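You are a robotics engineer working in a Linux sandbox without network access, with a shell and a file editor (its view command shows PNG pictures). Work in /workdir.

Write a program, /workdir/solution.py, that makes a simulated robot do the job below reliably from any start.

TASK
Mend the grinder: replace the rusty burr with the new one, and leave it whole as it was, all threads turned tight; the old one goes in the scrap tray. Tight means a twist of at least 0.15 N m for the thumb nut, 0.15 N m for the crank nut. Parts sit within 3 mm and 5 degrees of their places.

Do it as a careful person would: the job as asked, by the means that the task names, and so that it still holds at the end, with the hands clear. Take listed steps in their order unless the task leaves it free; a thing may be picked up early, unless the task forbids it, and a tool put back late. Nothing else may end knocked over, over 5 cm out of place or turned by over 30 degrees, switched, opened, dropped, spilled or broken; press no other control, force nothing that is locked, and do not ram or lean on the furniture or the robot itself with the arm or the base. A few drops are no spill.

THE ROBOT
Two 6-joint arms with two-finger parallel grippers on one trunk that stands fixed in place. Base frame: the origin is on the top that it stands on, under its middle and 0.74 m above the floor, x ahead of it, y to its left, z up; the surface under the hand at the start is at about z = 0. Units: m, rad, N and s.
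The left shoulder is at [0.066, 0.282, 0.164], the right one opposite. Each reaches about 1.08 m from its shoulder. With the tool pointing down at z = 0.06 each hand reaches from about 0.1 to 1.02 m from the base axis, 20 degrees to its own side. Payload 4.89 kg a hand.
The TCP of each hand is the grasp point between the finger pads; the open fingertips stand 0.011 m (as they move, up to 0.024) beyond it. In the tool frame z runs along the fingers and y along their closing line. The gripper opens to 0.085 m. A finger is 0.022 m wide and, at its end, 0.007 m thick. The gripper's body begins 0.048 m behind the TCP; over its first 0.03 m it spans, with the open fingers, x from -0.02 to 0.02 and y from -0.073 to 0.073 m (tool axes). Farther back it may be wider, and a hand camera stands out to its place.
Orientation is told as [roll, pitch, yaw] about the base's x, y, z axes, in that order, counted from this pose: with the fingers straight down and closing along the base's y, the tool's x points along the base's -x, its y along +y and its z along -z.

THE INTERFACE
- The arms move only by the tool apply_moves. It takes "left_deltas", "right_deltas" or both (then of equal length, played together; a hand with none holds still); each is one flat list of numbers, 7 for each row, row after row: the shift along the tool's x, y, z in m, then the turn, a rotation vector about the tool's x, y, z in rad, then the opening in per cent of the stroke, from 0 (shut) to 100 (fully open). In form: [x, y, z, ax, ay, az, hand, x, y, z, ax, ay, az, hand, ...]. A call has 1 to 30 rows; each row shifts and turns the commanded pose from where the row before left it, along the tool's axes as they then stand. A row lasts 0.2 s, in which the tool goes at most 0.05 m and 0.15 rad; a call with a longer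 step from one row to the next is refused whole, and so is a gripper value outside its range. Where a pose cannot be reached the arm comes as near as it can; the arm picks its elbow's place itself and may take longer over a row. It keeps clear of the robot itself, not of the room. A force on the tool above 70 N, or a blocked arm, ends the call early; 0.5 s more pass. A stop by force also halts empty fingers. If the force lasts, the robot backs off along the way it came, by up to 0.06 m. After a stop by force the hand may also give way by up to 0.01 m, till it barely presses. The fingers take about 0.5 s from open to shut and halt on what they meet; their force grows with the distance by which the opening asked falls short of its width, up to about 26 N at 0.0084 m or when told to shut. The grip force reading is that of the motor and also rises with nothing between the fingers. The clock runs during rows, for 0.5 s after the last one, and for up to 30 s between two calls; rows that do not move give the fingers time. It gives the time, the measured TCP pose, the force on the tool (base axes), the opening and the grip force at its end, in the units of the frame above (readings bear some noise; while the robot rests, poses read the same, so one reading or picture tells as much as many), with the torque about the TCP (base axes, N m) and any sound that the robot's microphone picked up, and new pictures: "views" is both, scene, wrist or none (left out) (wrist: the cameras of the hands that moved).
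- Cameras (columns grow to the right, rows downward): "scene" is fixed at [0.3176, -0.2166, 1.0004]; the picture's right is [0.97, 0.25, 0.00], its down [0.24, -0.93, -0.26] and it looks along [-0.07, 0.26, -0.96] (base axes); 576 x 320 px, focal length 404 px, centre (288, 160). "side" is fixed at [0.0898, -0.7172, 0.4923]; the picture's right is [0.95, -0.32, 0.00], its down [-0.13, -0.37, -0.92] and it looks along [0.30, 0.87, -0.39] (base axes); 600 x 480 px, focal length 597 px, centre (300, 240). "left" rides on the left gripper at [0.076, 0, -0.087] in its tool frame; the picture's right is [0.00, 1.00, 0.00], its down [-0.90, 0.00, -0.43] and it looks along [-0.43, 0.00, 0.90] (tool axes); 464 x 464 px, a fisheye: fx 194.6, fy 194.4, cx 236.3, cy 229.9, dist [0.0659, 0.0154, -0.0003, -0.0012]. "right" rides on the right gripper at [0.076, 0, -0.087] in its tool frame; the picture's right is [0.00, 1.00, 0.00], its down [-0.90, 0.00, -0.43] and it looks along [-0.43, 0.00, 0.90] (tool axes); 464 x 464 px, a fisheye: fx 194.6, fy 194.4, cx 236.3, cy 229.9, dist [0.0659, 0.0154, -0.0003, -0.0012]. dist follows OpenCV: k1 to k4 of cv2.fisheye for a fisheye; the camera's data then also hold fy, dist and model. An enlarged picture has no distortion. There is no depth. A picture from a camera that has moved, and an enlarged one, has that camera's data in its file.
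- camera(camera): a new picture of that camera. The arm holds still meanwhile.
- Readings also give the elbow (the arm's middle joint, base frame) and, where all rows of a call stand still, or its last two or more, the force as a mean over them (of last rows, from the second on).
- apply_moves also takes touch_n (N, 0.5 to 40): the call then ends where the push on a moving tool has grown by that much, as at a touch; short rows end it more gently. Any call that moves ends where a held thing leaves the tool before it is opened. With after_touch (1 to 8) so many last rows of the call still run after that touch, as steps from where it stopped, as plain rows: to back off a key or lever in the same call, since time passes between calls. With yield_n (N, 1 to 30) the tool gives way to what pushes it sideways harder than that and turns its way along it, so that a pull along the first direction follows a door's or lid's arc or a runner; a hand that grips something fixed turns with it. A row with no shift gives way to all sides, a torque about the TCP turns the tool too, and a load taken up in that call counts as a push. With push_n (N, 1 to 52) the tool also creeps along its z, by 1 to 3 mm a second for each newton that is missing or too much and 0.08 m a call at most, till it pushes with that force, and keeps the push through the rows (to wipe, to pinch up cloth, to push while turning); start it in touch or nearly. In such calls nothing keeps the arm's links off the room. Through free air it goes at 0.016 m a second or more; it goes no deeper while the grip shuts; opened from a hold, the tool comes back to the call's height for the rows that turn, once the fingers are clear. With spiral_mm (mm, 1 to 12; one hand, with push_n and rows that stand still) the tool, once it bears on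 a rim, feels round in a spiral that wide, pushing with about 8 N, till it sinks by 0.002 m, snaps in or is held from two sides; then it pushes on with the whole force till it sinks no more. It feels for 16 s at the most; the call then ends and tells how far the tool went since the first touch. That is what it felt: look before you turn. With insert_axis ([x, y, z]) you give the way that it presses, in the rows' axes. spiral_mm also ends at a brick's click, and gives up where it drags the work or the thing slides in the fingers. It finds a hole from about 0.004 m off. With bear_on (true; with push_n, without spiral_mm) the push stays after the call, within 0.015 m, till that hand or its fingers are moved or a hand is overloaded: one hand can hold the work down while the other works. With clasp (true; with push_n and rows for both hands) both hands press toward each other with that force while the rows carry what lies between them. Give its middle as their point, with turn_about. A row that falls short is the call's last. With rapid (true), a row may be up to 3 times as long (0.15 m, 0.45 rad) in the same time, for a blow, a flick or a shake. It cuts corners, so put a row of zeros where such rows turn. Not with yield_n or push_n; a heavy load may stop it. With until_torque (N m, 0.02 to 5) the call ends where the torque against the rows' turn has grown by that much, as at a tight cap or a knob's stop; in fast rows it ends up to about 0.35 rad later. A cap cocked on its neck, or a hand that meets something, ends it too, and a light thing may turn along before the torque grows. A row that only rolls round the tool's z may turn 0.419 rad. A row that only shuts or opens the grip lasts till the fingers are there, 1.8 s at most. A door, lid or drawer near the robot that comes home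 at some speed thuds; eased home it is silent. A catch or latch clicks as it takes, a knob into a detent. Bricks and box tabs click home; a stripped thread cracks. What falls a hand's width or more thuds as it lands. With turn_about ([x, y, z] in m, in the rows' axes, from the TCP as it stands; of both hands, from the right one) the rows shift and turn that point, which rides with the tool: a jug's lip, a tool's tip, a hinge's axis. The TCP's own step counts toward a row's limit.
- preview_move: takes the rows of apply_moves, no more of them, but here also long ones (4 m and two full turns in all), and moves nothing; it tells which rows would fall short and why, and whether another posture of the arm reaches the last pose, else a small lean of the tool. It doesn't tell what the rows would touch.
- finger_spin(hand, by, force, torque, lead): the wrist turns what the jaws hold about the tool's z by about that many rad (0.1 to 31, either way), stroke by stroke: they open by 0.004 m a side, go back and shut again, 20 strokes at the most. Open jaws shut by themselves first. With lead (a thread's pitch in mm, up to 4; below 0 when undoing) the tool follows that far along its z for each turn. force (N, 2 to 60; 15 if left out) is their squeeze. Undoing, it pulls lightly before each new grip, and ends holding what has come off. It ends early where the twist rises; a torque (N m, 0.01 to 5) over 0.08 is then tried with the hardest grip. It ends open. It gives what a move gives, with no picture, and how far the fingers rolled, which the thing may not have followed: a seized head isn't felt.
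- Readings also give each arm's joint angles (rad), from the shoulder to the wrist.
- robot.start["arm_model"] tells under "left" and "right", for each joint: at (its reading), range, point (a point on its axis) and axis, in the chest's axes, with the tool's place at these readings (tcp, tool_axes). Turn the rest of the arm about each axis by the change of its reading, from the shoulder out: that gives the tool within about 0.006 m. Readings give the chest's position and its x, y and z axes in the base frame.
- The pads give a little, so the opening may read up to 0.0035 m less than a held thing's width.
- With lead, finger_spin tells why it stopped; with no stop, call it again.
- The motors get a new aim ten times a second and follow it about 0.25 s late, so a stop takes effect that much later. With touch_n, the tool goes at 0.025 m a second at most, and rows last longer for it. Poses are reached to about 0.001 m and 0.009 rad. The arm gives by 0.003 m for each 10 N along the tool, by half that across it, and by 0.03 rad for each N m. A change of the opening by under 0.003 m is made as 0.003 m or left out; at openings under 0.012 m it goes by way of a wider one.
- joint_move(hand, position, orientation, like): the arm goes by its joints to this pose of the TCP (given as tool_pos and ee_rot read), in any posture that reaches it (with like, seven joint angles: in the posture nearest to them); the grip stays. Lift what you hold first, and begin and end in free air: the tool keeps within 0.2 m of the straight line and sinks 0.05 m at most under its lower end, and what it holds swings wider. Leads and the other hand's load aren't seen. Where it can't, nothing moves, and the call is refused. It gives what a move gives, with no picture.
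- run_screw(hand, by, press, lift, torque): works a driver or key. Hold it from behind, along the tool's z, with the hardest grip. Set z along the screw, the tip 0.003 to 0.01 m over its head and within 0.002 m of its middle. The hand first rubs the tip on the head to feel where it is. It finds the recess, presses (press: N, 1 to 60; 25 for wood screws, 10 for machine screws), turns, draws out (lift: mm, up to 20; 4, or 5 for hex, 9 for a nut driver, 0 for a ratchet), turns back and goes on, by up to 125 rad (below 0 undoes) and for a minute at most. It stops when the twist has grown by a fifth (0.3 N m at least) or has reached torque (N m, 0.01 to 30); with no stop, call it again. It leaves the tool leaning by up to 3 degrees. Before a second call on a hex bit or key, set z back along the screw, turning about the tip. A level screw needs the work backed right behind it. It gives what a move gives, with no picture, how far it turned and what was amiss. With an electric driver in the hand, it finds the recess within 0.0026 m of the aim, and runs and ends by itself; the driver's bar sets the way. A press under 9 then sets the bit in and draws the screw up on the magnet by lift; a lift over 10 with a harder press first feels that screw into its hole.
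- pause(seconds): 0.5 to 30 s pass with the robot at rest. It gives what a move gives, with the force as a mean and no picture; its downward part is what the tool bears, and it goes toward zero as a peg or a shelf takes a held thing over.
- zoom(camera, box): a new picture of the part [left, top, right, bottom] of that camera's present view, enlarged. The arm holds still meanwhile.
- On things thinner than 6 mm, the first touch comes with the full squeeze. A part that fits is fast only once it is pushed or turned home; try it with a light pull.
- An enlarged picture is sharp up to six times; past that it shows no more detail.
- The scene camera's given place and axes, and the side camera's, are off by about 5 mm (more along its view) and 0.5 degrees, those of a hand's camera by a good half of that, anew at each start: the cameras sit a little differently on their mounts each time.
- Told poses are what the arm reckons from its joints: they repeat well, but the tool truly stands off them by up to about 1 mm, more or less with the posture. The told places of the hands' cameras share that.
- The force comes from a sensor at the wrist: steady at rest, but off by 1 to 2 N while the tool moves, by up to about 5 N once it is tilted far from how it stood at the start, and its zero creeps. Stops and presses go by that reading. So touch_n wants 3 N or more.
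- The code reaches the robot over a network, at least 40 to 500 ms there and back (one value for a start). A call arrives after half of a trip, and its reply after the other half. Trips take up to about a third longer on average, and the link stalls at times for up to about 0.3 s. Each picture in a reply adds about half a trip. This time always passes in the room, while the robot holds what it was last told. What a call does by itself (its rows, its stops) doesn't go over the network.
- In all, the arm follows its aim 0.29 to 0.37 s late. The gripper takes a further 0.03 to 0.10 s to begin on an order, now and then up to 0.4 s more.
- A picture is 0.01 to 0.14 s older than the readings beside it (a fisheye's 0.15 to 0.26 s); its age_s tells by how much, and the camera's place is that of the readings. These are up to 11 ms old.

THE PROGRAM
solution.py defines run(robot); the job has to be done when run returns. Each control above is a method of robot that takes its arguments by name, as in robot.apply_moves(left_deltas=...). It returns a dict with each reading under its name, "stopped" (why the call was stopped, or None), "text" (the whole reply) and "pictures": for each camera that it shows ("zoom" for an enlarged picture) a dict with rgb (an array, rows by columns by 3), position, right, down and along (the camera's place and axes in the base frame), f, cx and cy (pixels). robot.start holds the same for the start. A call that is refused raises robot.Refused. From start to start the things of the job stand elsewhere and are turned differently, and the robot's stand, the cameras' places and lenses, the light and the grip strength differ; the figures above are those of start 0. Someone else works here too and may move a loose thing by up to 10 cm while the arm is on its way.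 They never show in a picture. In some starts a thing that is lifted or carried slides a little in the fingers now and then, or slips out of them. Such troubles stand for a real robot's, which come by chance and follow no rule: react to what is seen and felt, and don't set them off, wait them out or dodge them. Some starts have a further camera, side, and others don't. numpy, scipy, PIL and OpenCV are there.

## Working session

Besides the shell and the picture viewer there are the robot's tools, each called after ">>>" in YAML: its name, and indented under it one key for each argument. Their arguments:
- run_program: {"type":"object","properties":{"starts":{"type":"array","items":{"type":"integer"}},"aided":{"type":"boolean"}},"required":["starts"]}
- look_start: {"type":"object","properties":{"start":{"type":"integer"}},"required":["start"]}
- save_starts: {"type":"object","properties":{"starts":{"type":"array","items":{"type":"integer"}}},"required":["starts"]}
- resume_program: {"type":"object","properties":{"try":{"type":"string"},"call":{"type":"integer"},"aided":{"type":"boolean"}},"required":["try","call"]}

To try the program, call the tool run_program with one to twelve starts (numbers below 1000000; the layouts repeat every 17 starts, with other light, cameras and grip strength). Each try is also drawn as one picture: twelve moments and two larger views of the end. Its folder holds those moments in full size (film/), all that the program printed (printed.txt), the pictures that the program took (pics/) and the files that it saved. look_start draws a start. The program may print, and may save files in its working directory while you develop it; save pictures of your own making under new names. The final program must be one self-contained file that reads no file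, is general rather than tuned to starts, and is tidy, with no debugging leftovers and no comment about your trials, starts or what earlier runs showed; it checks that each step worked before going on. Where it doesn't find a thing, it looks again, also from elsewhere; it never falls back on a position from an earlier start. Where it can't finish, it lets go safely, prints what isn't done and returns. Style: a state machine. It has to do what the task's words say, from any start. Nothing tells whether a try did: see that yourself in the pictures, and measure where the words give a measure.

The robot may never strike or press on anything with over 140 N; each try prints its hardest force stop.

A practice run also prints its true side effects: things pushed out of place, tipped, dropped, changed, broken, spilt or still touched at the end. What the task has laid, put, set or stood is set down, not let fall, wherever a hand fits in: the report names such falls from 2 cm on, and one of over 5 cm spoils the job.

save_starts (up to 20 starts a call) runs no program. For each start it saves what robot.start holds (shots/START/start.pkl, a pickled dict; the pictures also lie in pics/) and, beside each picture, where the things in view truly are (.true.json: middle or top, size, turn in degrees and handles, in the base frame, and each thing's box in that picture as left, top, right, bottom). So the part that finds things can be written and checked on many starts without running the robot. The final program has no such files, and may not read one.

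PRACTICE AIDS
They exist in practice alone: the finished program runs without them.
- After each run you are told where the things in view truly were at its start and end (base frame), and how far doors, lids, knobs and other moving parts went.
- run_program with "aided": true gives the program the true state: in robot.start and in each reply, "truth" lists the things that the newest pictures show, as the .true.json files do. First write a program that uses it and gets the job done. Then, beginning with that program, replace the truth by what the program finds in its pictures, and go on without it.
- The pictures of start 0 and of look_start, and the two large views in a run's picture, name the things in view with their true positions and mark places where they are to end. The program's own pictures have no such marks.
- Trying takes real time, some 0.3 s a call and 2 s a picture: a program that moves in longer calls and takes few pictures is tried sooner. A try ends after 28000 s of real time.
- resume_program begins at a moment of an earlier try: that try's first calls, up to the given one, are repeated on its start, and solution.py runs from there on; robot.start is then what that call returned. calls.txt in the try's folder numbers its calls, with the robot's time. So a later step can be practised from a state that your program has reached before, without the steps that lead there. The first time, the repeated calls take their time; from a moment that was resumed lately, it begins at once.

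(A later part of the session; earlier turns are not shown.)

```bash
cd /workdir && cat src/65_hands.py
```

```text
# ---------------------------------------------------------------- handling

SPOTS = [vec(x, y, 0) for x in np.arange(0.1, 0.61, 0.025) for y in np.arange(-0.4, 0.41, 0.025)]
KNOB_LEAN, KNOB_YAWS = -1.13, -0.96 + 0.17 * vec(0, -1, 1, -2, 2, -3, 3, -4, 4, -5, -6, -7)
CRANK_NUT_STROKE, THUMB_NUT_STROKE = 5.6, 1.24
TIGHT, STOP_TWIST = 0.15, 0.34


class Hands:
    """Plans and makes the moves that handle the parts."""

    def __init__(self, scene, arms, eyes):
        self.scene, self.poses, self.eyes = scene, scene.poses, eyes
        self.arms = self.left, self.right = arms
        self.sectors = {}

    # planning

    def hand_at(self, part, pose, grasp, span):
        """The tool's pose for a grasp, raised if the fingertips would meet what the part lies on."""
        tool = pose @ grasp
        if part in self.scene.mounted:
            return tool
        lowest = min(lowest_fingertip(tool, span) - 0.001, lowest_fingertip(tool, span + FINGER_PLAY) - 0.002)
        return tool.shifted(UP * max(0.0, part.foot(pose) - lowest))

    def sector(self, arm, nut_):
        """The widest range of yaws in which the hand has room on a mounted nut: (middle, span).

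        At a thumb nut the fingers have to close roughly along the hopper's rim.
        """
        seat = self.scene.seat(nut_)
        if nut_ is CRANK_NUT:
            return arm.neutral_yaw(seat.p), CRANK_NUT_STROKE * (arm is self.left)
        key = arm, nut_, *np.round(seat.p, 2)
        if key not in self.sectors:
            below = set(self.poses) - {SPINDLE, LEAFLET}
            runs = [[0.0]]
            for side in (math.pi, 0):
                yaws = around(seat.yaw + side, THUMB_NUT_STROKE / 2, 17)
                groups = itertools.groupby(yaws, lambda yaw: arm.room([on_nut(nut_, seat, yaw)], 0.035, below) > 0.005)
                runs += [list(run) for free, run in groups if free]
            run = max(runs, key=len)
            self.sectors[key] = (run[0] + run[-1]) / 2, run[-1] - run[0]
        return self.sectors[key]

    def pick_room(self, arm, part, pose, grasp, span):
        tool = self.hand_at(part, pose, grasp, span)
        if math.dist(tool.p, (pose @ grasp).p) > 0.005:
            return -1.0
        return arm.room([tool, tool.backed(0.04), tool.shifted(UP * 0.03)], span + FINGER_PLAY, [part])

    def work_room(self, arm, part, grasp, pose):
        """The clearance for a hand that puts a part on or takes it off at that pose; for a nut, by the stroke."""
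        if part in NUTS:
            return 0.021 * self.sector(arm, part)[1]
        way = self.scene.entry(part) + 0.02 if self.scene.hangs(part, pose) else 0.04
        tools = [(pose @ grasp).shifted(UP * z) for z in np.linspace(0, way, 3)]
        return arm.room(tools, part.width + 0.012, [part, TRAY, *self.scene.mounted])

    def destinations(self, part):
        if part is OLD_BURR:
            return [part.lying(rotation(UP * yaw), at_height(self.poses[TRAY].p, TRAY_FLOOR)) for yaw in turns(TURN, 16)]
        seat = self.scene.seat(part)
        if part is CRANK:
            return [nearest_twin(seat, Pose.upright(seat.p, KNOB_YAWS[0]), TURN / 4)]
        return [seat.spun(yaw) for yaw in turns(TURN, 4 if part is NEW_BURR else 1)]

    def plan(self, part, pose, destinations, ample=0.025):
        """The arm and grasp with room to take the part at that pose and to bring it to one of the destinations."""
        def room(option):
            arm, grasp = option
            if self.scene.hangs(part, pose):
                taking = self.work_room(arm, part, grasp, pose)
            else:
                taking = self.pick_room(arm, part, pose, grasp, part.width)
            if taking < 0 or not destinations:
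                return taking
            return min(taking, max(self.work_room(arm, part, grasp, place) for place in destinations))

        options = [(arm, grasp) for arm in (self.arms[::-1] if part is OLD_BURR else self.arms)
                   for grasp in sorted(usual_grasps(part), key=lambda grasp: arm.effort(pose @ grasp))]
        return choose(options, room, f'way to grip the {part.name}', ample)

    def free_place(self, arm, part, grasp, span, axes):
        """A pose on the table with those axes, at any yaw, where the hand can leave the part and take it again."""
        start = self.poses[part].apply(part.middle)
        outward = 1 if arm is self.left else -1
        spots = sorted(SPOTS, key=lambda spot: flat_distance(spot, start) - 0.2 * np.clip(outward * (spot - start)[1], -0.1, 0.1))
        attitudes = [part.lying(rotation(UP * 0.52 * step) @ axes, np.zeros(3)) for step in (0, 1, -1, 2, -2, 3, -3, 4, -4, 6)]
        onward = onward_grasps(part, axes)
        burr_room = placed(NEW_BURR.spheres, self.poses[NEW_BURR]) if NEW_BURR in self.poses and part is not NEW_BURR else NOTHING

        def for_part(pose):
            spheres = placed(part.spheres, pose)
            return min(self.scene.room(spheres, [part]) - 0.015, gap(spheres, FIXTURES) - 0.07, gap(spheres, burr_room) - 0.07)

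        def for_hand(pose):
            tool = (pose @ grasp).shifted(UP * 0.004)
            return arm.room([tool, tool.backed(0.05), tool.shifted(UP * 0.08)], span + 0.03, [part]) - 0.01

        def for_righting(pose):
            rolled = [pose.shifted(0.012 * side * np.cross(UP, pose.axis)) for side in (1, -1)]
            return max(min(self.pick_room(taker, part, place, way, part.handle[-1]) for place in rolled)
                       for way in onward for taker in self.arms)

        def for_fitting(pose):
            try:
                self.plan(part, pose, self.destinations(part), 0.006)
            except NoRoom:
                return -1.0
            return 1.0

        return choose((attitude.shifted(spot) for spot in spots for attitude in attitudes), for_part,
                      f'free place for the {part.name}', 0.018, further=(for_hand, for_righting if onward else for_fitting))

    # picking up and setting down

    def approach(self, arm, part, grasp, span, look=True):
        """Hover by the part, measure it again, and bring the open fingers round it."""
        arm.open(span + FINGER_PLAY)
        tool = self.hand_at(part, self.poses[part], grasp, span)
        try:
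            arm.travel(choose((tool.backed(back) for back in (0.04, 0.055, 0.07, 0.09, 0.12)), arm.room_to_pass,
                              f'way to the {part.name}', ample=ROUTE_MARGIN, least=0.0))
        except NoRoom:
            arm.refused += [tool] * (part not in self.scene.mounted)
            raise
        if look:
            self.eyes.sight(arm, part)
            tool = self.hand_at(part, self.poses[part], grasp, span)
        arm.reach(tool.backed(0.024 if part in BURRS else 0.016))
        if not arm.feel(tool, step=0.004, force=6):
            arm.reach(tool)
        elif math.dist(arm.pose.p, tool.p) < 0.003:
            arm.move(arm.aim.backed(0.002))
        else:
            raise Trouble(f'the fingers met something at the {part.name}')

    def lift(self, arm, part):
        """Lift the gripped part, warily while it is on the spindle or on its stud."""
        way = 0.0
        if part in self.scene.mounted:
            way = max(0.0, self.scene.seat(part).p[2] + self.scene.entry(part) - self.poses[part].p[2]) + 0.004
        arm.take(part)
        start = arm.aim
        if way and arm.feel(start.shifted(UP * way), step=0.004, force=9):
            arm.check_load()
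            raise Trouble(f'the {part.name} does not come free')
        arm.move(start.shifted(UP * (way + 0.016)), 0.012)

    def pick(self, arm, part, grasp, span, look=True):
        self.approach(arm, part, grasp, span, look)
        arm.grip(part, span)
        self.lift(arm, part)

    def lower(self, arm, pose, step):
        """Lower the load toward a pose till it bears; returns how far above that pose it has stopped."""
        arm.feel(arm.carrying_to(pose.shifted(-UP * 0.002)), step, force=5)
        arm.check_load()
        return self.poses[arm.load].p[2] - pose.p[2]

    def let_go(self, arm, part):
        """Open, draw back, and see how the part stands; one that lies on its side may roll, and is looked for later."""
        arm.open(arm.span + 0.014)
        arm.move(arm.aim.backed(0.045), 0.015)
        if self.poses[part].tilt < 0.7:
            self.eyes.sight(arm, part, LOOSE)

    def set_down(self, arm, pose):
        part = arm.load
        arm.travel(arm.carrying_to(pose.shifted(UP * (0.03 if self.scene.over(TRAY, pose.p) else 0.018))))
        self.eyes.measure_load(arm)
        arm.reach(arm.carrying_to(pose.shifted(UP * 0.007)))
        if self.lower(arm, pose, 0.001) > 0.0045:
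            self.eyes.measure_load(arm)
            if self.poses[part].p[2] - pose.p[2] > 0.006:
                self.poses[Thing('obstacle', None, part.spheres)] = pose
                raise Trouble(f'the {part.name} met something before it stood')
        self.poses[part] = pose
        self.let_go(arm, part)
        seen = self.poses[part]
        if pose.tilt < 0.02 and seen.tilt < 0.1 and part is not CRANK:
            self.poses[part] = Pose.upright(at_height(seen.p, pose.p[2]), seen.yaw)

    def lay_down(self, arm):
        """As a last resort: straight down till the load bears, and let go."""
        try:
            arm.feel(Pose(at_height(arm.aim.p, 0.02), arm.aim.R), step=0.005, force=6)
            arm.open(arm.span + 0.014)
            arm.move(arm.aim.backed(0.06))
        except Trouble as trouble:
            print(f'Letting go: {trouble}')

    def park(self, arm):
        """Set the load down on a free patch of the table, lying as it is held."""
        axes = nearest_rest(arm.load, self.poses[arm.load])
        self.set_down(arm, self.free_place(arm, arm.load, arm.hold.inverse(), arm.span, axes))

    def stand_up(self, part):
        """Bring a part that lies badly to a free patch: upright if one grasp can do that, else on its side."""
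        pose = self.poses[part]
        ways = itertools.chain(((part.handle[-1], righting_grasps(part, pose, tilt)) for tilt in resting_tilts(part)),
                               [(part.length, [(grasp, nearest_rest(part, pose)) for grasp in end_grasps(part, pose)])])
        for span, grasps in ways:
            options = ((arm, grasp, axes) for grasp, axes in grasps for arm in self.arms
                       if self.pick_room(arm, part, pose, grasp, span) > 0.003)
            for arm, grasp, axes in itertools.islice(options, 6):
                try:
                    place = self.free_place(arm, part, grasp, span, axes)
                except NoRoom:
                    continue
                self.pick(arm, part, grasp, span)
                return self.set_down(arm, place)
        raise NoRoom(f'there is no way to take up the {part.name}')

    def insert(self, arm, seat, entry):
        """Lower the load onto its seat from that height above it, feeling for the way if it catches."""
        part = arm.load
        arm.travel(arm.carrying_to(seat.shifted(UP * (entry + 0.022))))
        self.eyes.measure_load(arm)
        arm.reach(arm.carrying_to(seat.shifted(UP * (entry + 0.005))))
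        twist = 0.015 if part is HOPPER else 0.05
        targets = [seat, seat]
        for size in (1, 2):
            targets += [seat.spun(side * size * twist) for side in (1, -1) if part not in NUTS]
            targets += [seat.shifted(0.001 * size * heading(turn)) for turn in turns(TURN, 6)]
        unloaded, nudge = arm.force(), np.zeros(3)
        for attempt, target in enumerate(targets):
            if attempt:
                arm.rise(0.003)
                if attempt % 4 == 1:
                    self.eyes.measure_load(arm)
                arm.reach(arm.carrying_to(target.shifted(nudge + UP * (self.poses[part].p[2] - seat.p[2]))))
                push = at_height(arm.force() - unloaded, 0)
                if np.linalg.norm(push) > 2.5:
                    nudge = nudge + 0.0015 * unit(push)
                    arm.move(arm.aim.shifted(0.0015 * unit(push)))
            if self.lower(arm, target.shifted(nudge), 0.002) < 0.0018:
                self.scene.mounted.add(part)
                return
        raise Trouble(f'the {part.name} does not go onto its seat')

    def come_away(self, arm):
        """Get clear of things after a trouble. A load that is still in the fingers, and free, stays there."""
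        part = arm.load
        if part and arm.holds():
            if self.scene.hangs(part, self.poses[part]):
                self.scene.mounted.add(part)
            try:
                return self.lift(arm, part)
            except Trouble:
                self.scene.mounted.add(part)
        arm.open(max(arm.width, arm.reading('opening') + 0.012))
        if arm.room([arm.aim], working=False) < ROUTE_MARGIN:
            arm.feel(arm.aim.backed(0.06), step=0.005, force=12)

    # the crank as a handle on the spindle

    def swing_crank(self, yaw):
        """Turn the crank to point that way, by its nut and only the way that tightens it."""
        angle = (self.poses[CRANK].yaw - yaw) % TURN
        count = math.ceil(angle / CRANK_NUT_STROKE)
        self.approach_nut(self.left, CRANK_NUT, angle / count / 2)
        for stroke in range(count):
            if stroke:
                self.left.roll(angle / count)
            self.left.grip(CRANK_NUT)
            self.left.roll(-angle / count, rate=0.25)
            self.left.open(CRANK_NUT.width + 0.01)
        self.left.rise(0.045)
        self.eyes.locate_crank(self.left)

    def knob_pose(self, yaw):
        return tool_pose(at_height(self.poses[SPINDLE].p + heading(yaw) * 0.088, 0.216), yaw + math.pi, KNOB_LEAN)

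    def knob_room(self, yaw):
        """The clearance for the right hand at the knob, while the left one is at the crank nut."""
        pose = self.knob_pose(yaw)
        self.left.station = on_nut(CRANK_NUT, self.scene.seat(CRANK_NUT), self.sector(self.left, CRANK_NUT)[0])
        room = self.right.room([pose, pose.backed(0.06)], 0.045, [CRANK])
        self.left.station = HOMES['left']
        return room

    def knob_yaw(self):
        return choose(KNOB_YAWS, self.knob_room, 'way to hold the knob', ample=0.02)

    def knob_in_reach(self):
        yaw = self.poses[CRANK].yaw
        return abs(wrap(yaw - self.knob_yaw())) < 0.25 and self.knob_room(yaw) > 0.002

    def hold_knob(self):
        """The right fingers go round the knob, so that the spindle cannot turn."""
        pose = self.knob_pose(self.poses[CRANK].yaw)
        self.right.open(0.05)
        self.right.travel(pose.backed(0.06))
        self.right.move(pose.backed(0.03))
        if self.right.feel(pose, step=0.005, force=8):
            raise Trouble('the right fingers met something at the knob')
        self.right.open(0.027)
        self.right.station = pose

    def free_knob(self):
        self.right.open(0.05)
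        self.right.move(self.right.aim.backed(0.06), 0.015)
        self.right.station = HOMES['right']

    # threads

    def approach_nut(self, arm, nut_, turn):
        """Bring the open fingers round a mounted nut, turned that far from the middle of their stroke."""
        cocked = self.poses[nut_].tilt > 0.1
        pose = self.poses[nut_] = Pose.upright(self.poses[nut_].apply(nut_.middle) - nut_.middle)
        first = turn if nut_ is CRANK_NUT else 0.0
        grasp = pose.inverse() @ on_nut(nut_, pose, self.sector(arm, nut_)[0] + first)
        self.approach(arm, nut_, grasp, nut_.width, look=not cocked)
        if first != turn:
            arm.roll(turn, width=nut_.width + 0.008)

    def nut_height(self, nut_):
        return self.scene.seat(nut_).p[2] + PITCH * np.clip(THREAD_TURNS - self.scene.turns[nut_], 0, THREAD_TURNS)

    def stroke(self, arm, nut_, angle, **stops):
        """Grip the nut and turn it anticlockwise, following its thread; returns how far, and whether it resisted."""
        start, before = arm.aim, self.nut_height(nut_)
        self.scene.turns[nut_] -= angle / TURN
        rise = self.nut_height(nut_) - before
        if stops:
            arm.grip(nut_)
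            arm.rest()
        arm.span = nut_.width
        resisted = arm.roll(angle, rise, width=None if stops else 0.0, **stops) is not None
        done = wrap(tool_yaw(arm.aim) - tool_yaw(start) - angle / 2) + angle / 2
        self.scene.turns[nut_] += (angle - done) / TURN
        self.poses[nut_] = Pose.upright(at_height(self.poses[nut_].p, self.nut_height(nut_)))
        arm.check_grip(nut_)
        return done, resisted

    def turn_back(self, arm, nut_, angle):
        arm.roll_open(-angle, self.nut_height(nut_) + GRIP_HEIGHTS[nut_], nut_.width + 0.008)

    def comes_free(self, arm):
        """Pull lightly on the gripped nut; if the thread still holds it, go back."""
        start, before = arm.aim, arm.force()[2]
        for rise, limit in ((0.003, 3.0), (0.007, 2.0)):
            arm.move(start.shifted(UP * rise), 0.001)
            if before - arm.force()[2] > limit:
                arm.move(start, 0.002)
                return False
        return True

    def unscrew(self, arm, nut_):
        """Turn a nut off stroke by stroke, and lift it away."""
        _, span = self.sector(arm, nut_)
        self.approach_nut(arm, nut_, -span / 2)
        due = -0.3
        while self.scene.turns[nut_] > -7:
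            done, _ = self.stroke(arm, nut_, span)
            if self.scene.turns[nut_] <= due:
                if self.comes_free(arm):
                    self.scene.turns[nut_] = 0.0
                    self.poses[nut_] = Pose.upright(arm.pose.p - UP * GRIP_HEIGHTS[nut_])
                    self.lift(arm, nut_)
                    return arm.roll(-span / 2) if nut_ in THUMB_NUTS else None
                due = self.scene.turns[nut_] - 0.7
            self.turn_back(arm, nut_, done)
        raise Trouble(f'the {nut_.name} does not come off')

    def start_nut(self, arm, seat):
        """Put the held nut onto the start of its thread, and take a fresh grip for the first stroke."""
        nut_ = arm.load
        middle, span = self.sector(arm, nut_)
        yaw = middle + span / 2 * (nut_ is CRANK_NUT)
        held = Pose.upright(seat.p + UP * PITCH * THREAD_TURNS, self.poses[nut_].yaw)
        self.insert(arm, held.spun(yaw - tool_yaw(arm.aim)), 0.006)
        arm.load, self.scene.turns[nut_] = None, 0.0
        if nut_ in THUMB_NUTS:
            self.turn_back(arm, nut_, -span / 2)

    def wring(self, arm, nut_, angle):
        """A slow tightening stroke, in which the fingers may slip; returns the greatest twist that the nut bore."""
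        unloaded, count, twists = arm.twist(), math.ceil(angle / 0.09), []
        for _ in range(count):
            self.stroke(arm, nut_, -angle / count)
            twists.append(arm.reading('torque')[2] - unloaded)
        self.turn_back(arm, nut_, -angle)
        return max(twists)

    def screw_tight(self, arm, nut_):
        """Run a nut down, and wring it till it is tight in several grips running; it may settle between them."""
        _, span = self.sector(arm, nut_)
        while (to_go := (THREAD_TURNS - 0.2 - self.scene.turns[nut_]) * TURN) > 0.1:
            done, resisted = self.stroke(arm, nut_, -min(span, to_go), until_torque=STOP_TWIST)
            self.turn_back(arm, nut_, done)
            if resisted:
                break
        twists = [0.0]
        while self.scene.turns[nut_] < THREAD_TURNS + 3:
            twists.append(self.wring(arm, nut_, min(span, 0.7)))
            if min(twists[-3:]) >= 1.3 * TIGHT or min(twists[-10:]) >= TIGHT:
                self.scene.turns[nut_] = THREAD_TURNS
                return
        raise Trouble(f'the {nut_.name} does not grow tight')
```

```bash
cd /workdir && cat src/50_arm.py src/63_grasps.py
```

```text
# ---------------------------------------------------------------- an arm, its gripper and its camera

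ROWS_PER_CALL = 30
ROUTE_MARGIN = 0.015
WORK_CENTRE = vec(0.34, 0, 0)
HOMES = {'left': tool_pose((0.42, 0.42, 0.40), 0), 'right': tool_pose((0.42, -0.38, 0.40), 0)}


class Link:
    """The robot, and its newest readings."""

    def __init__(self, robot):
        self.robot = robot
        self.readings = dict(robot.start)

    def call(self, control, **arguments):
        try:
            reply = getattr(self.robot, control)(**arguments)
        except self.robot.Refused as refusal:
            raise Trouble(f'{control} was refused: {refusal}')
        self.readings.update(reply)
        return reply


class Arm:
    def __init__(self, link, scene, side):
        self.link, self.scene, self.side = link, scene, side
        self.other = None
        self.aim = self.pose
        self.station = HOMES[side]
        self.width = min(self.reading('opening'), STROKE)
        self.load, self.hold, self.span = None, None, 0.0
        self.refused = []
        self.lens = View(link.readings['pictures'][side])
        self.mount = self.pose.inverse() @ self.lens.told
        self.correction = ORIGIN
        self.table_tone = None
        self.at_rest = True

    # readings

    def reading(self, name):
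        return self.link.readings[f'{self.side}_{name}']

    @property
    def pose(self):
        return Pose(vec(*self.reading('tool_pos')),
                    Rotation.from_euler('xyz', self.reading('ee_rot')).as_matrix() @ TOOL_DOWN)

    def rest(self):
        if not self.at_rest:
            self.link.call('pause', seconds=0.5)
            self.at_rest = True

    def force(self):
        self.rest()
        return vec(*self.reading('wrist_force'))

    def twist(self):
        self.rest()
        return self.reading('torque')[2]

    def picture(self, points=None, margin=0.0):
        """A new picture; with points, an enlarged one that shows them with about that margin."""
        self.rest()
        if points is None:
            picture = self.link.call('camera', camera=self.side)['pictures'][self.side]
        else:
            local = (self.pose @ self.mount @ self.correction).inverse().apply(np.atleast_2d(points))
            pixels = self.lens.centre + self.lens.focal * image_plane(local, self.lens.dist)
            half = np.ptp(pixels, axis=0).max() / 2 + self.lens.focal[0] * margin / np.linalg.norm(local.mean(0))
            half = np.clip(half, 39, 150)
            u, v = np.clip((pixels.min(0) + pixels.max(0)) / 2, half, len(self.lens.rgb) - half)
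            box = [int(round(bound)) for bound in (u - half, v - half, u + half, v + half)]
            picture = self.link.call('zoom', camera=self.side, box=box)['pictures']['zoom']
        return View(picture, self.correction, self.pose, gripper_blocks(self.reading('opening')))

    # planning

    def spheres(self, pose):
        posture = Posture(self.side, [pose])
        hand = posture.carried(np.vstack([HAND_SPHERES, finger_spheres(self.width)]))
        return np.hstack([hand, posture.wrist, posture.fore, posture.upper])[0]

    def room(self, poses, width=None, ignore=(), working=True):
        """The clearance along a run of tool poses; below zero where the arm cannot stand so.

        At working poses the fingers need only not touch, and the other arm counts as at its station.
        """
        posture = Posture(self.side, poses)
        if posture.slack < (0.05 if working else 0.0) or any(alike(a, b) for a in self.refused for b in poses):
            return -1.0
        ignore = (*ignore, self.load)
        fingers = posture.carried(finger_spheres(self.width if width is None else width))
        body = np.hstack([posture.carried(HAND_SPHERES), posture.wrist])
        outer = np.hstack([fingers, body])
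        if working:
            if self.scene.room(fingers, ignore) < 0.001 or (outer @ vec(0, 0, 1, -1)).min() < -0.0005:
                return -1.0
        else:
            load = placed(self.load.spheres, self.hold) if self.load else NOTHING
            body = outer = np.hstack([outer, posture.carried(load)])
        links = np.hstack([posture.fore, posture.upper])
        other = self.other.spheres(self.other.station if working else self.other.aim)
        return min(self.scene.room(np.hstack([body, links]), ignore),
                   1.0 if working else float((outer @ vec(0, 0, 1, -1)).min()),
                   gap(np.hstack([body, links]), other) - 0.02, gap(fingers, other[len(HAND_SPHERES) + fingers.shape[1]:]) - 0.03,
                   gap(outer, FIXTURES), gap(links, POLE) + 0.025,
                   gap(outer, posture.upper) - 0.028, gap(posture.carried(HAND_SPHERES), posture.fore[:, :6]))

    def route(self, start, goal):
        """The lowest free way to the goal: straight up, across, straight down."""
        def room(poses):
            return self.room(poses, working=False)

        least_up, least_down = (min(ROUTE_MARGIN, room([pose])) - 0.003 for pose in (start, goal))
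        top = max(start.p[2], goal.p[2])
        for height in (*(top + np.arange(0, 0.36, 0.025)), *np.arange(top - 0.025, 0.1, -0.025)):
            over_start, over_goal = (Pose(at_height(pose.p, height), pose.R) for pose in (start, goal))
            up, down = glide(start, over_start), glide(over_goal, goal)
            if room(up) < least_up or room(down) < least_down:
                continue
            for bulge, whole_turns in itertools.product((0, 0.08, 0.16), (0, 1, -1)):
                across = glide(over_start, over_goal, whole_turns=whole_turns)
                if bulge:
                    middle = across[(len(across) - 1) // 2].shifted(vec(bulge, 0, 0))
                    across = glide(over_start, middle) + glide(middle, over_goal)
                if room([over_start] + across) >= ROUTE_MARGIN:
                    return up + [over_start] + across + [over_goal] + down
        raise NoRoom(f'the {self.side} arm finds no free way')

    def neutral_yaw(self, point):
        """The yaw of an upright tool at that point with its last joint in the middle of its range."""
        return float(Posture(self.side, [tool_pose(point, 0)]).azimuth[0])

    def effort(self, goal):
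        """Roughly how many rows it takes to get there."""
        rolls = [Posture(self.side, [pose]).roll[0] for pose in (self.aim, goal)]
        return max(np.linalg.norm(goal.p - self.aim.p) / 0.04, abs(rolls[0] - rolls[1]) / 0.14)

    # moving

    def play(self, poses, widths=None, **stops):
        """Go through the poses, one a row; returns why the move was stopped, or None."""
        widths = widths or [self.width] * len(poses)
        for first in range(0, len(poses), ROWS_PER_CALL):
            rows, aim = [], self.aim
            for pose, width in zip(poses[first:first + ROWS_PER_CALL], widths[first:]):
                step, aim = aim.inverse() @ pose, pose
                rows += [round(float(v), 6) for v in (*step.p, *rotvec_of(step.R), 100 * width / STROKE)]
            stopped = self.link.call('apply_moves', **{f'{self.side}_deltas': rows}, **stops)['stopped']
            self.aim, self.width, self.at_rest = self.pose if stopped else aim, width, False
            if stopped:
                return stopped
        return None

    def follow(self, poses):
        """Go through free air; if the arm does not get there, try the rest of the way once more."""
        goal = poses[-1]
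        for _ in range(2):
            stopped = self.play(poses)
            self.check_load()
            if stopped:
                raise Trouble(f'the {self.side} arm was {stopped}')
            if math.dist(self.pose.p, goal.p) < 0.008:
                return
            self.rest()
            self.aim = self.pose
            poses = glide(self.aim, goal, 0.02)
        self.refused.append(goal)
        raise Trouble(f'the {self.side} arm fell short')

    def move(self, goal, step=0.03):
        self.follow(glide(self.aim, goal, step))

    def rise(self, height, step=0.03):
        self.move(self.aim.shifted(UP * height), step)

    def reach(self, goal, step=0.02):
        """Move there, and take out what the joints leave over."""
        self.move(goal, step)
        for _ in range(3):
            self.rest()
            error = goal.inverse() @ self.pose
            askew = np.linalg.norm(rotvec_of(error.R)) > 0.005
            if np.linalg.norm(error.p) < 0.0004 and not askew:
                break
            self.aim = Pose((self.pose.p + goal.p) / 2, self.pose.R if askew else goal.R)
            self.move(goal)

    def feel(self, goal, step=0.001, force=4.0):
        """Creep toward the goal; true if something was touched on the way."""
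        return self.play(glide(self.aim, goal, step), touch_n=force) is not None

    def travel(self, goal):
        """Send the other arm to its station, and go there; by way of home if there is no direct way."""
        moves = [(self.other, self.other.station)] * (math.dist(self.other.aim.p, self.other.station.p) > 0.02)
        for arm, end in moves + [(self, goal)]:
            if arm.at_rest and np.linalg.norm(rotvec_of(arm.aim.R.T @ arm.pose.R)) > 0.01:
                arm.aim = arm.pose
            try:
                way = arm.route(arm.aim, end)
            except NoRoom:
                way = arm.route(arm.aim, HOMES[arm.side]) + arm.route(HOMES[arm.side], end)
            arm.follow(way)

    def roll(self, angle, rise=0.0, rate=0.4, width=None, **stops):
        """Turn about the upright tool's axis, anticlockwise from above; a new width is set first."""
        count = max(1, math.ceil(abs(angle) / rate))
        poses = [self.aim @ Pose.upright(-UP * rise * i / count, -angle * i / count) for i in range(count + 1)]
        if Posture(self.side, poses).slack < 0:
            raise Trouble(f'the {self.side} wrist cannot turn that far')
        if width is None:
            return self.play(poses[1:], **stops)
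        self.width = width
        return self.play(poses, **stops)

    def roll_open(self, angle, height, width):
        """Let go, and turn back to that true height; the commanded height creeps from grip to grip."""
        self.aim, rise = Pose(at_height(self.aim.p, self.pose.p[2]), self.aim.R), height - self.pose.p[2]
        if abs(rise) > 0.0008:
            self.play([self.aim, self.aim.shifted(UP * rise)], [width, width])
            rise = 0.0
        self.roll(angle, rise, width=width)

    def open(self, width):
        self.load = None
        if abs(min(width, STROKE) - self.width) > 0.001:
            self.play([self.aim], [min(width, STROKE)])

    def grip(self, part, span=None):
        self.span = span or part.width
        self.play([self.aim], [0.0])
        self.check_grip(part)

    def holds(self):
        return -0.005 < self.reading('opening') - self.span < 0.003

    def check_grip(self, part):
        if not self.holds():
            raise Trouble(f'the {part.name} is not in the {self.side} fingers')

    def check_load(self):
        if self.load:
            self.scene.poses[self.load] = self.pose @ self.hold
            self.check_grip(self.load)

    def take(self, part):
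        """The gripped part now goes with the hand."""
        self.load, self.hold = part, self.pose.inverse() @ self.scene.poses[part]
        self.scene.mounted.discard(part)

    def carrying_to(self, pose):
        """The tool pose that brings the load to that pose."""
        return pose @ self.hold.inverse()

    # looking

    def viewpoint(self, point, height):
        """A tool pose with the camera that high over the point, or as nearly over it as there is room."""
        inward = unit(at_height(WORK_CENTRE - point, 0))
        options = []
        for offset in (UP * 0, UP * 0.06, inward * 0.07, inward * 0.14 + UP * 0.1):
            poses = [Pose(point + UP * height + offset - axes @ self.mount.p, axes)
                     for axes in (tool_axes(yaw, pitch) for pitch in (0.0, 0.45) for yaw in tool_yaw(self.aim) + turns(TURN, 12))]
            options += sorted(poses, key=lambda pose: self.effort(pose) + 200 * (1 + pose.axis[2]))
        return choose(options, self.room_to_pass, f'place for the {self.side} camera to look from', ample=0.018)

    def look_down(self, point, height, size):
        """An enlarged picture from above the point."""
        self.travel(self.viewpoint(point, height))
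        return self.picture(point, size)

    def room_to_pass(self, pose):
        """The clearance at a pose that a route is to end at."""
        posture = Posture(self.side, [pose])
        load = placed(self.load.spheres, self.hold) if self.load else NOTHING
        ends = posture.carried(np.vstack([finger_spheres(self.width), load]))
        return min(self.room([pose]), self.scene.room(ends, [self.load]))


def alike(a, b):
    return np.linalg.norm(a.p - b.p) < 0.03 and np.trace(a.R.T @ b.R) > 2.75


def choose(options, room, what, ample=0.025, least=0.004, further=()):
    """The first option with ample room, else the roomiest; further are more costly measures of its room."""
    best, most = None, least
    for option in options:
        clearance = room(option)
        for measure in further:
            if clearance > most:
                clearance = min(clearance, measure(option))
        if clearance >= ample:
            return option
        if clearance > most:
            best, most = option, clearance
    if best is None:
        raise NoRoom(f'there is no {what}')
    return best


# ---------------------------------------------------------------- grasps: poses of the tool in a part's axes

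FINGER_PLAY = 0.014
BURR_LEAN = 0.87
GRIP_HEIGHTS = {CRANK_NUT: 0.011, THUMB_NUTS[0]: 0.0155, THUMB_NUTS[1]: 0.0155}


def on_nut(nut_, pose, yaw):
    """The tool's pose on an upright nut."""
    return tool_pose(pose.p + UP * GRIP_HEIGHTS[nut_], yaw)


def usual_grasps(part):
    """The grasps with which a part goes on and comes off.

    At a burr the hand leans, camera on top, so that the spindle passes between the camera and the fingers.
    """
    if part in NUTS:
        return [on_nut(part, ORIGIN, yaw) for yaw in turns(TURN, 12)]
    if part in BURRS:
        return [tool_pose((0, 0, -0.013), yaw, BURR_LEAN).backed(0.012) for yaw in turns(TURN, 24)]
    if part is HOPPER:
        return [tool_pose((0, 0, 0.096), yaw) for yaw in (0, math.pi)]
    return [tool_pose((0.028, 0, 0.01), 0)]


def clear_of_part(part, grasp, span):
    """Whether the hand can come in to that grasp, and shut, without meeting the rest of the part."""
    points = grasp.inverse().apply(part.shape.points)
    coming = np.vstack([points + UP * back for back in np.arange(0, 0.04, 0.008)])
    return not (any(block.holds(points).any() for block in gripper_blocks(span + 0.002))
                or any(block.holds(coming).any() for block in gripper_blocks(span + FINGER_PLAY - 0.002))
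                or gap(HAND_SPHERES, np.column_stack([points, np.zeros(len(points))])) < 0.003)


def handle_grasp(part, pose, goal, axes):
    """With the tool's axes given: the grasp that covers most of the part's handle, and how much of it.

    The hand stays off the ground both where the part lies (pose) and where it is to stand (goal).
    """
    x, lower, upper, span = part.handle
    handle, tip = pose.apply(np.linspace((x, 0, lower), (x, 0, upper), 5)), fingertip(span)
    ground, options = part.foot(pose), []
    for across, depth in itertools.product(around(0, 0.008, 9), (0, 0.001, 0.002, 0.004, 0.006, 0.009, 0.013, 0.018)):
        tool = Pose(handle.mean(0) + axes @ vec(across, 0, depth - tip), axes)
        grasp = pose.inverse() @ tool
        overhang = -lowest_fingertip(goal @ grasp, span)
        if lowest_fingertip(tool, span) > ground + 0.001 and overhang < 0.004:
            on_pad = tool.inverse().apply(handle)
            inset = np.minimum(0.011 - np.abs(on_pad[:, 0]), tip - on_pad[:, 2])
            options.append((grasp, min(float(np.clip(inset / 0.005, 0, 1).mean()), 0.4 if overhang > 0.002 else 1.0)))
    options.sort(key=lambda option: -option[1])
    for grasp, cover in options[:12]:
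        body = min((placed(HAND_SPHERES, place @ grasp) @ vec(0, 0, 1, -1)).min() for place in (pose, goal))
        if body > 0 and clear_of_part(part, grasp, span):
            return grasp, cover
    return None, 0.0


def resting_tilts(part):
    return 0.0, math.acos(part.rests[1][2, 2]), math.acos(part.rests[-1][2, 2])


def nearest_rest(part, pose):
    """The part's axes when it is tipped from that pose to the nearest way of lying."""
    tilt = min(resting_tilts(part), key=lambda rest: abs(rest - pose.tilt))
    return swing(pose.axis, heading(bearing(pose.axis)) * math.sin(tilt) + UP * math.cos(tilt)) @ pose.R


def onward_grasps(part, axes):
    """The best grasps by which a part that lies with those axes is brought nearer to standing."""
    pose = part.lying(axes, np.zeros(3))
    ways = (righting_grasps(part, pose, tilt) for tilt in resting_tilts(part) if tilt < pose.tilt - 0.3)
    return [grasp for grasp, _ in next(filter(None, ways), [])[:8]]


def righting_grasps(part, pose, tilt):
    """Grasps by which the part can be tipped about the fingers' closing line to lie at that tilt.

    Returns (grasp, the part's new axes), the best first.
    """
    lean = bearing(pose.axis)
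    found = []
    for yaw in lean + turns(TURN, 2 if math.sin(pose.tilt) > 0.15 else 12):
        toward = heading(lean if math.sin(pose.tilt) > 0.15 else yaw)
        for side in (1, -1) if tilt and pose.tilt > 2.9 else (1,):
            axes = swing(pose.axis, side * toward * math.sin(tilt) + UP * math.cos(tilt)) @ pose.R
            if tilt and part in (CRANK, HOPPER) and abs(axes[2, 0]) > 0.2:
                continue
            goal = part.lying(axes, np.zeros(3))
            for pitch in around(0, 1.3, 21):
                tool = tool_axes(yaw, pitch)
                slant = max(abs(pitch), math.acos(np.clip(-(axes @ pose.R.T @ tool)[2, 2], -1, 1)))
                grasp, cover = handle_grasp(part, pose, goal, tool) if slant < 1.35 else (None, 0.0)
                if cover > 0.3:
                    found.append((cover - 0.5 * slant, grasp, axes))
    return [option[1:] for option in sorted(found, key=lambda option: -option[0])]


def end_grasps(part, pose):
    """Grasps by the two end faces, for a nut or a burr that lies on its side."""
    if part in (CRANK, HOPPER) or abs(pose.axis[2]) > 0.5:
        return []
    down, grasps = unit(pose.axis * pose.axis[2] - UP), []
    for pitch, side in itertools.product((0, 0.3, -0.3, 0.6, -0.6), (1, -1)):
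        closing, fingers = side * pose.axis, rotation(pose.axis * pitch) @ down
        place = pose.apply(part.middle) - fingers * (fingertip(part.length) - 0.007)
        grasps.append(pose.inverse() @ Pose(place, np.column_stack([np.cross(closing, fingers), closing, fingers])))
    return grasps
```

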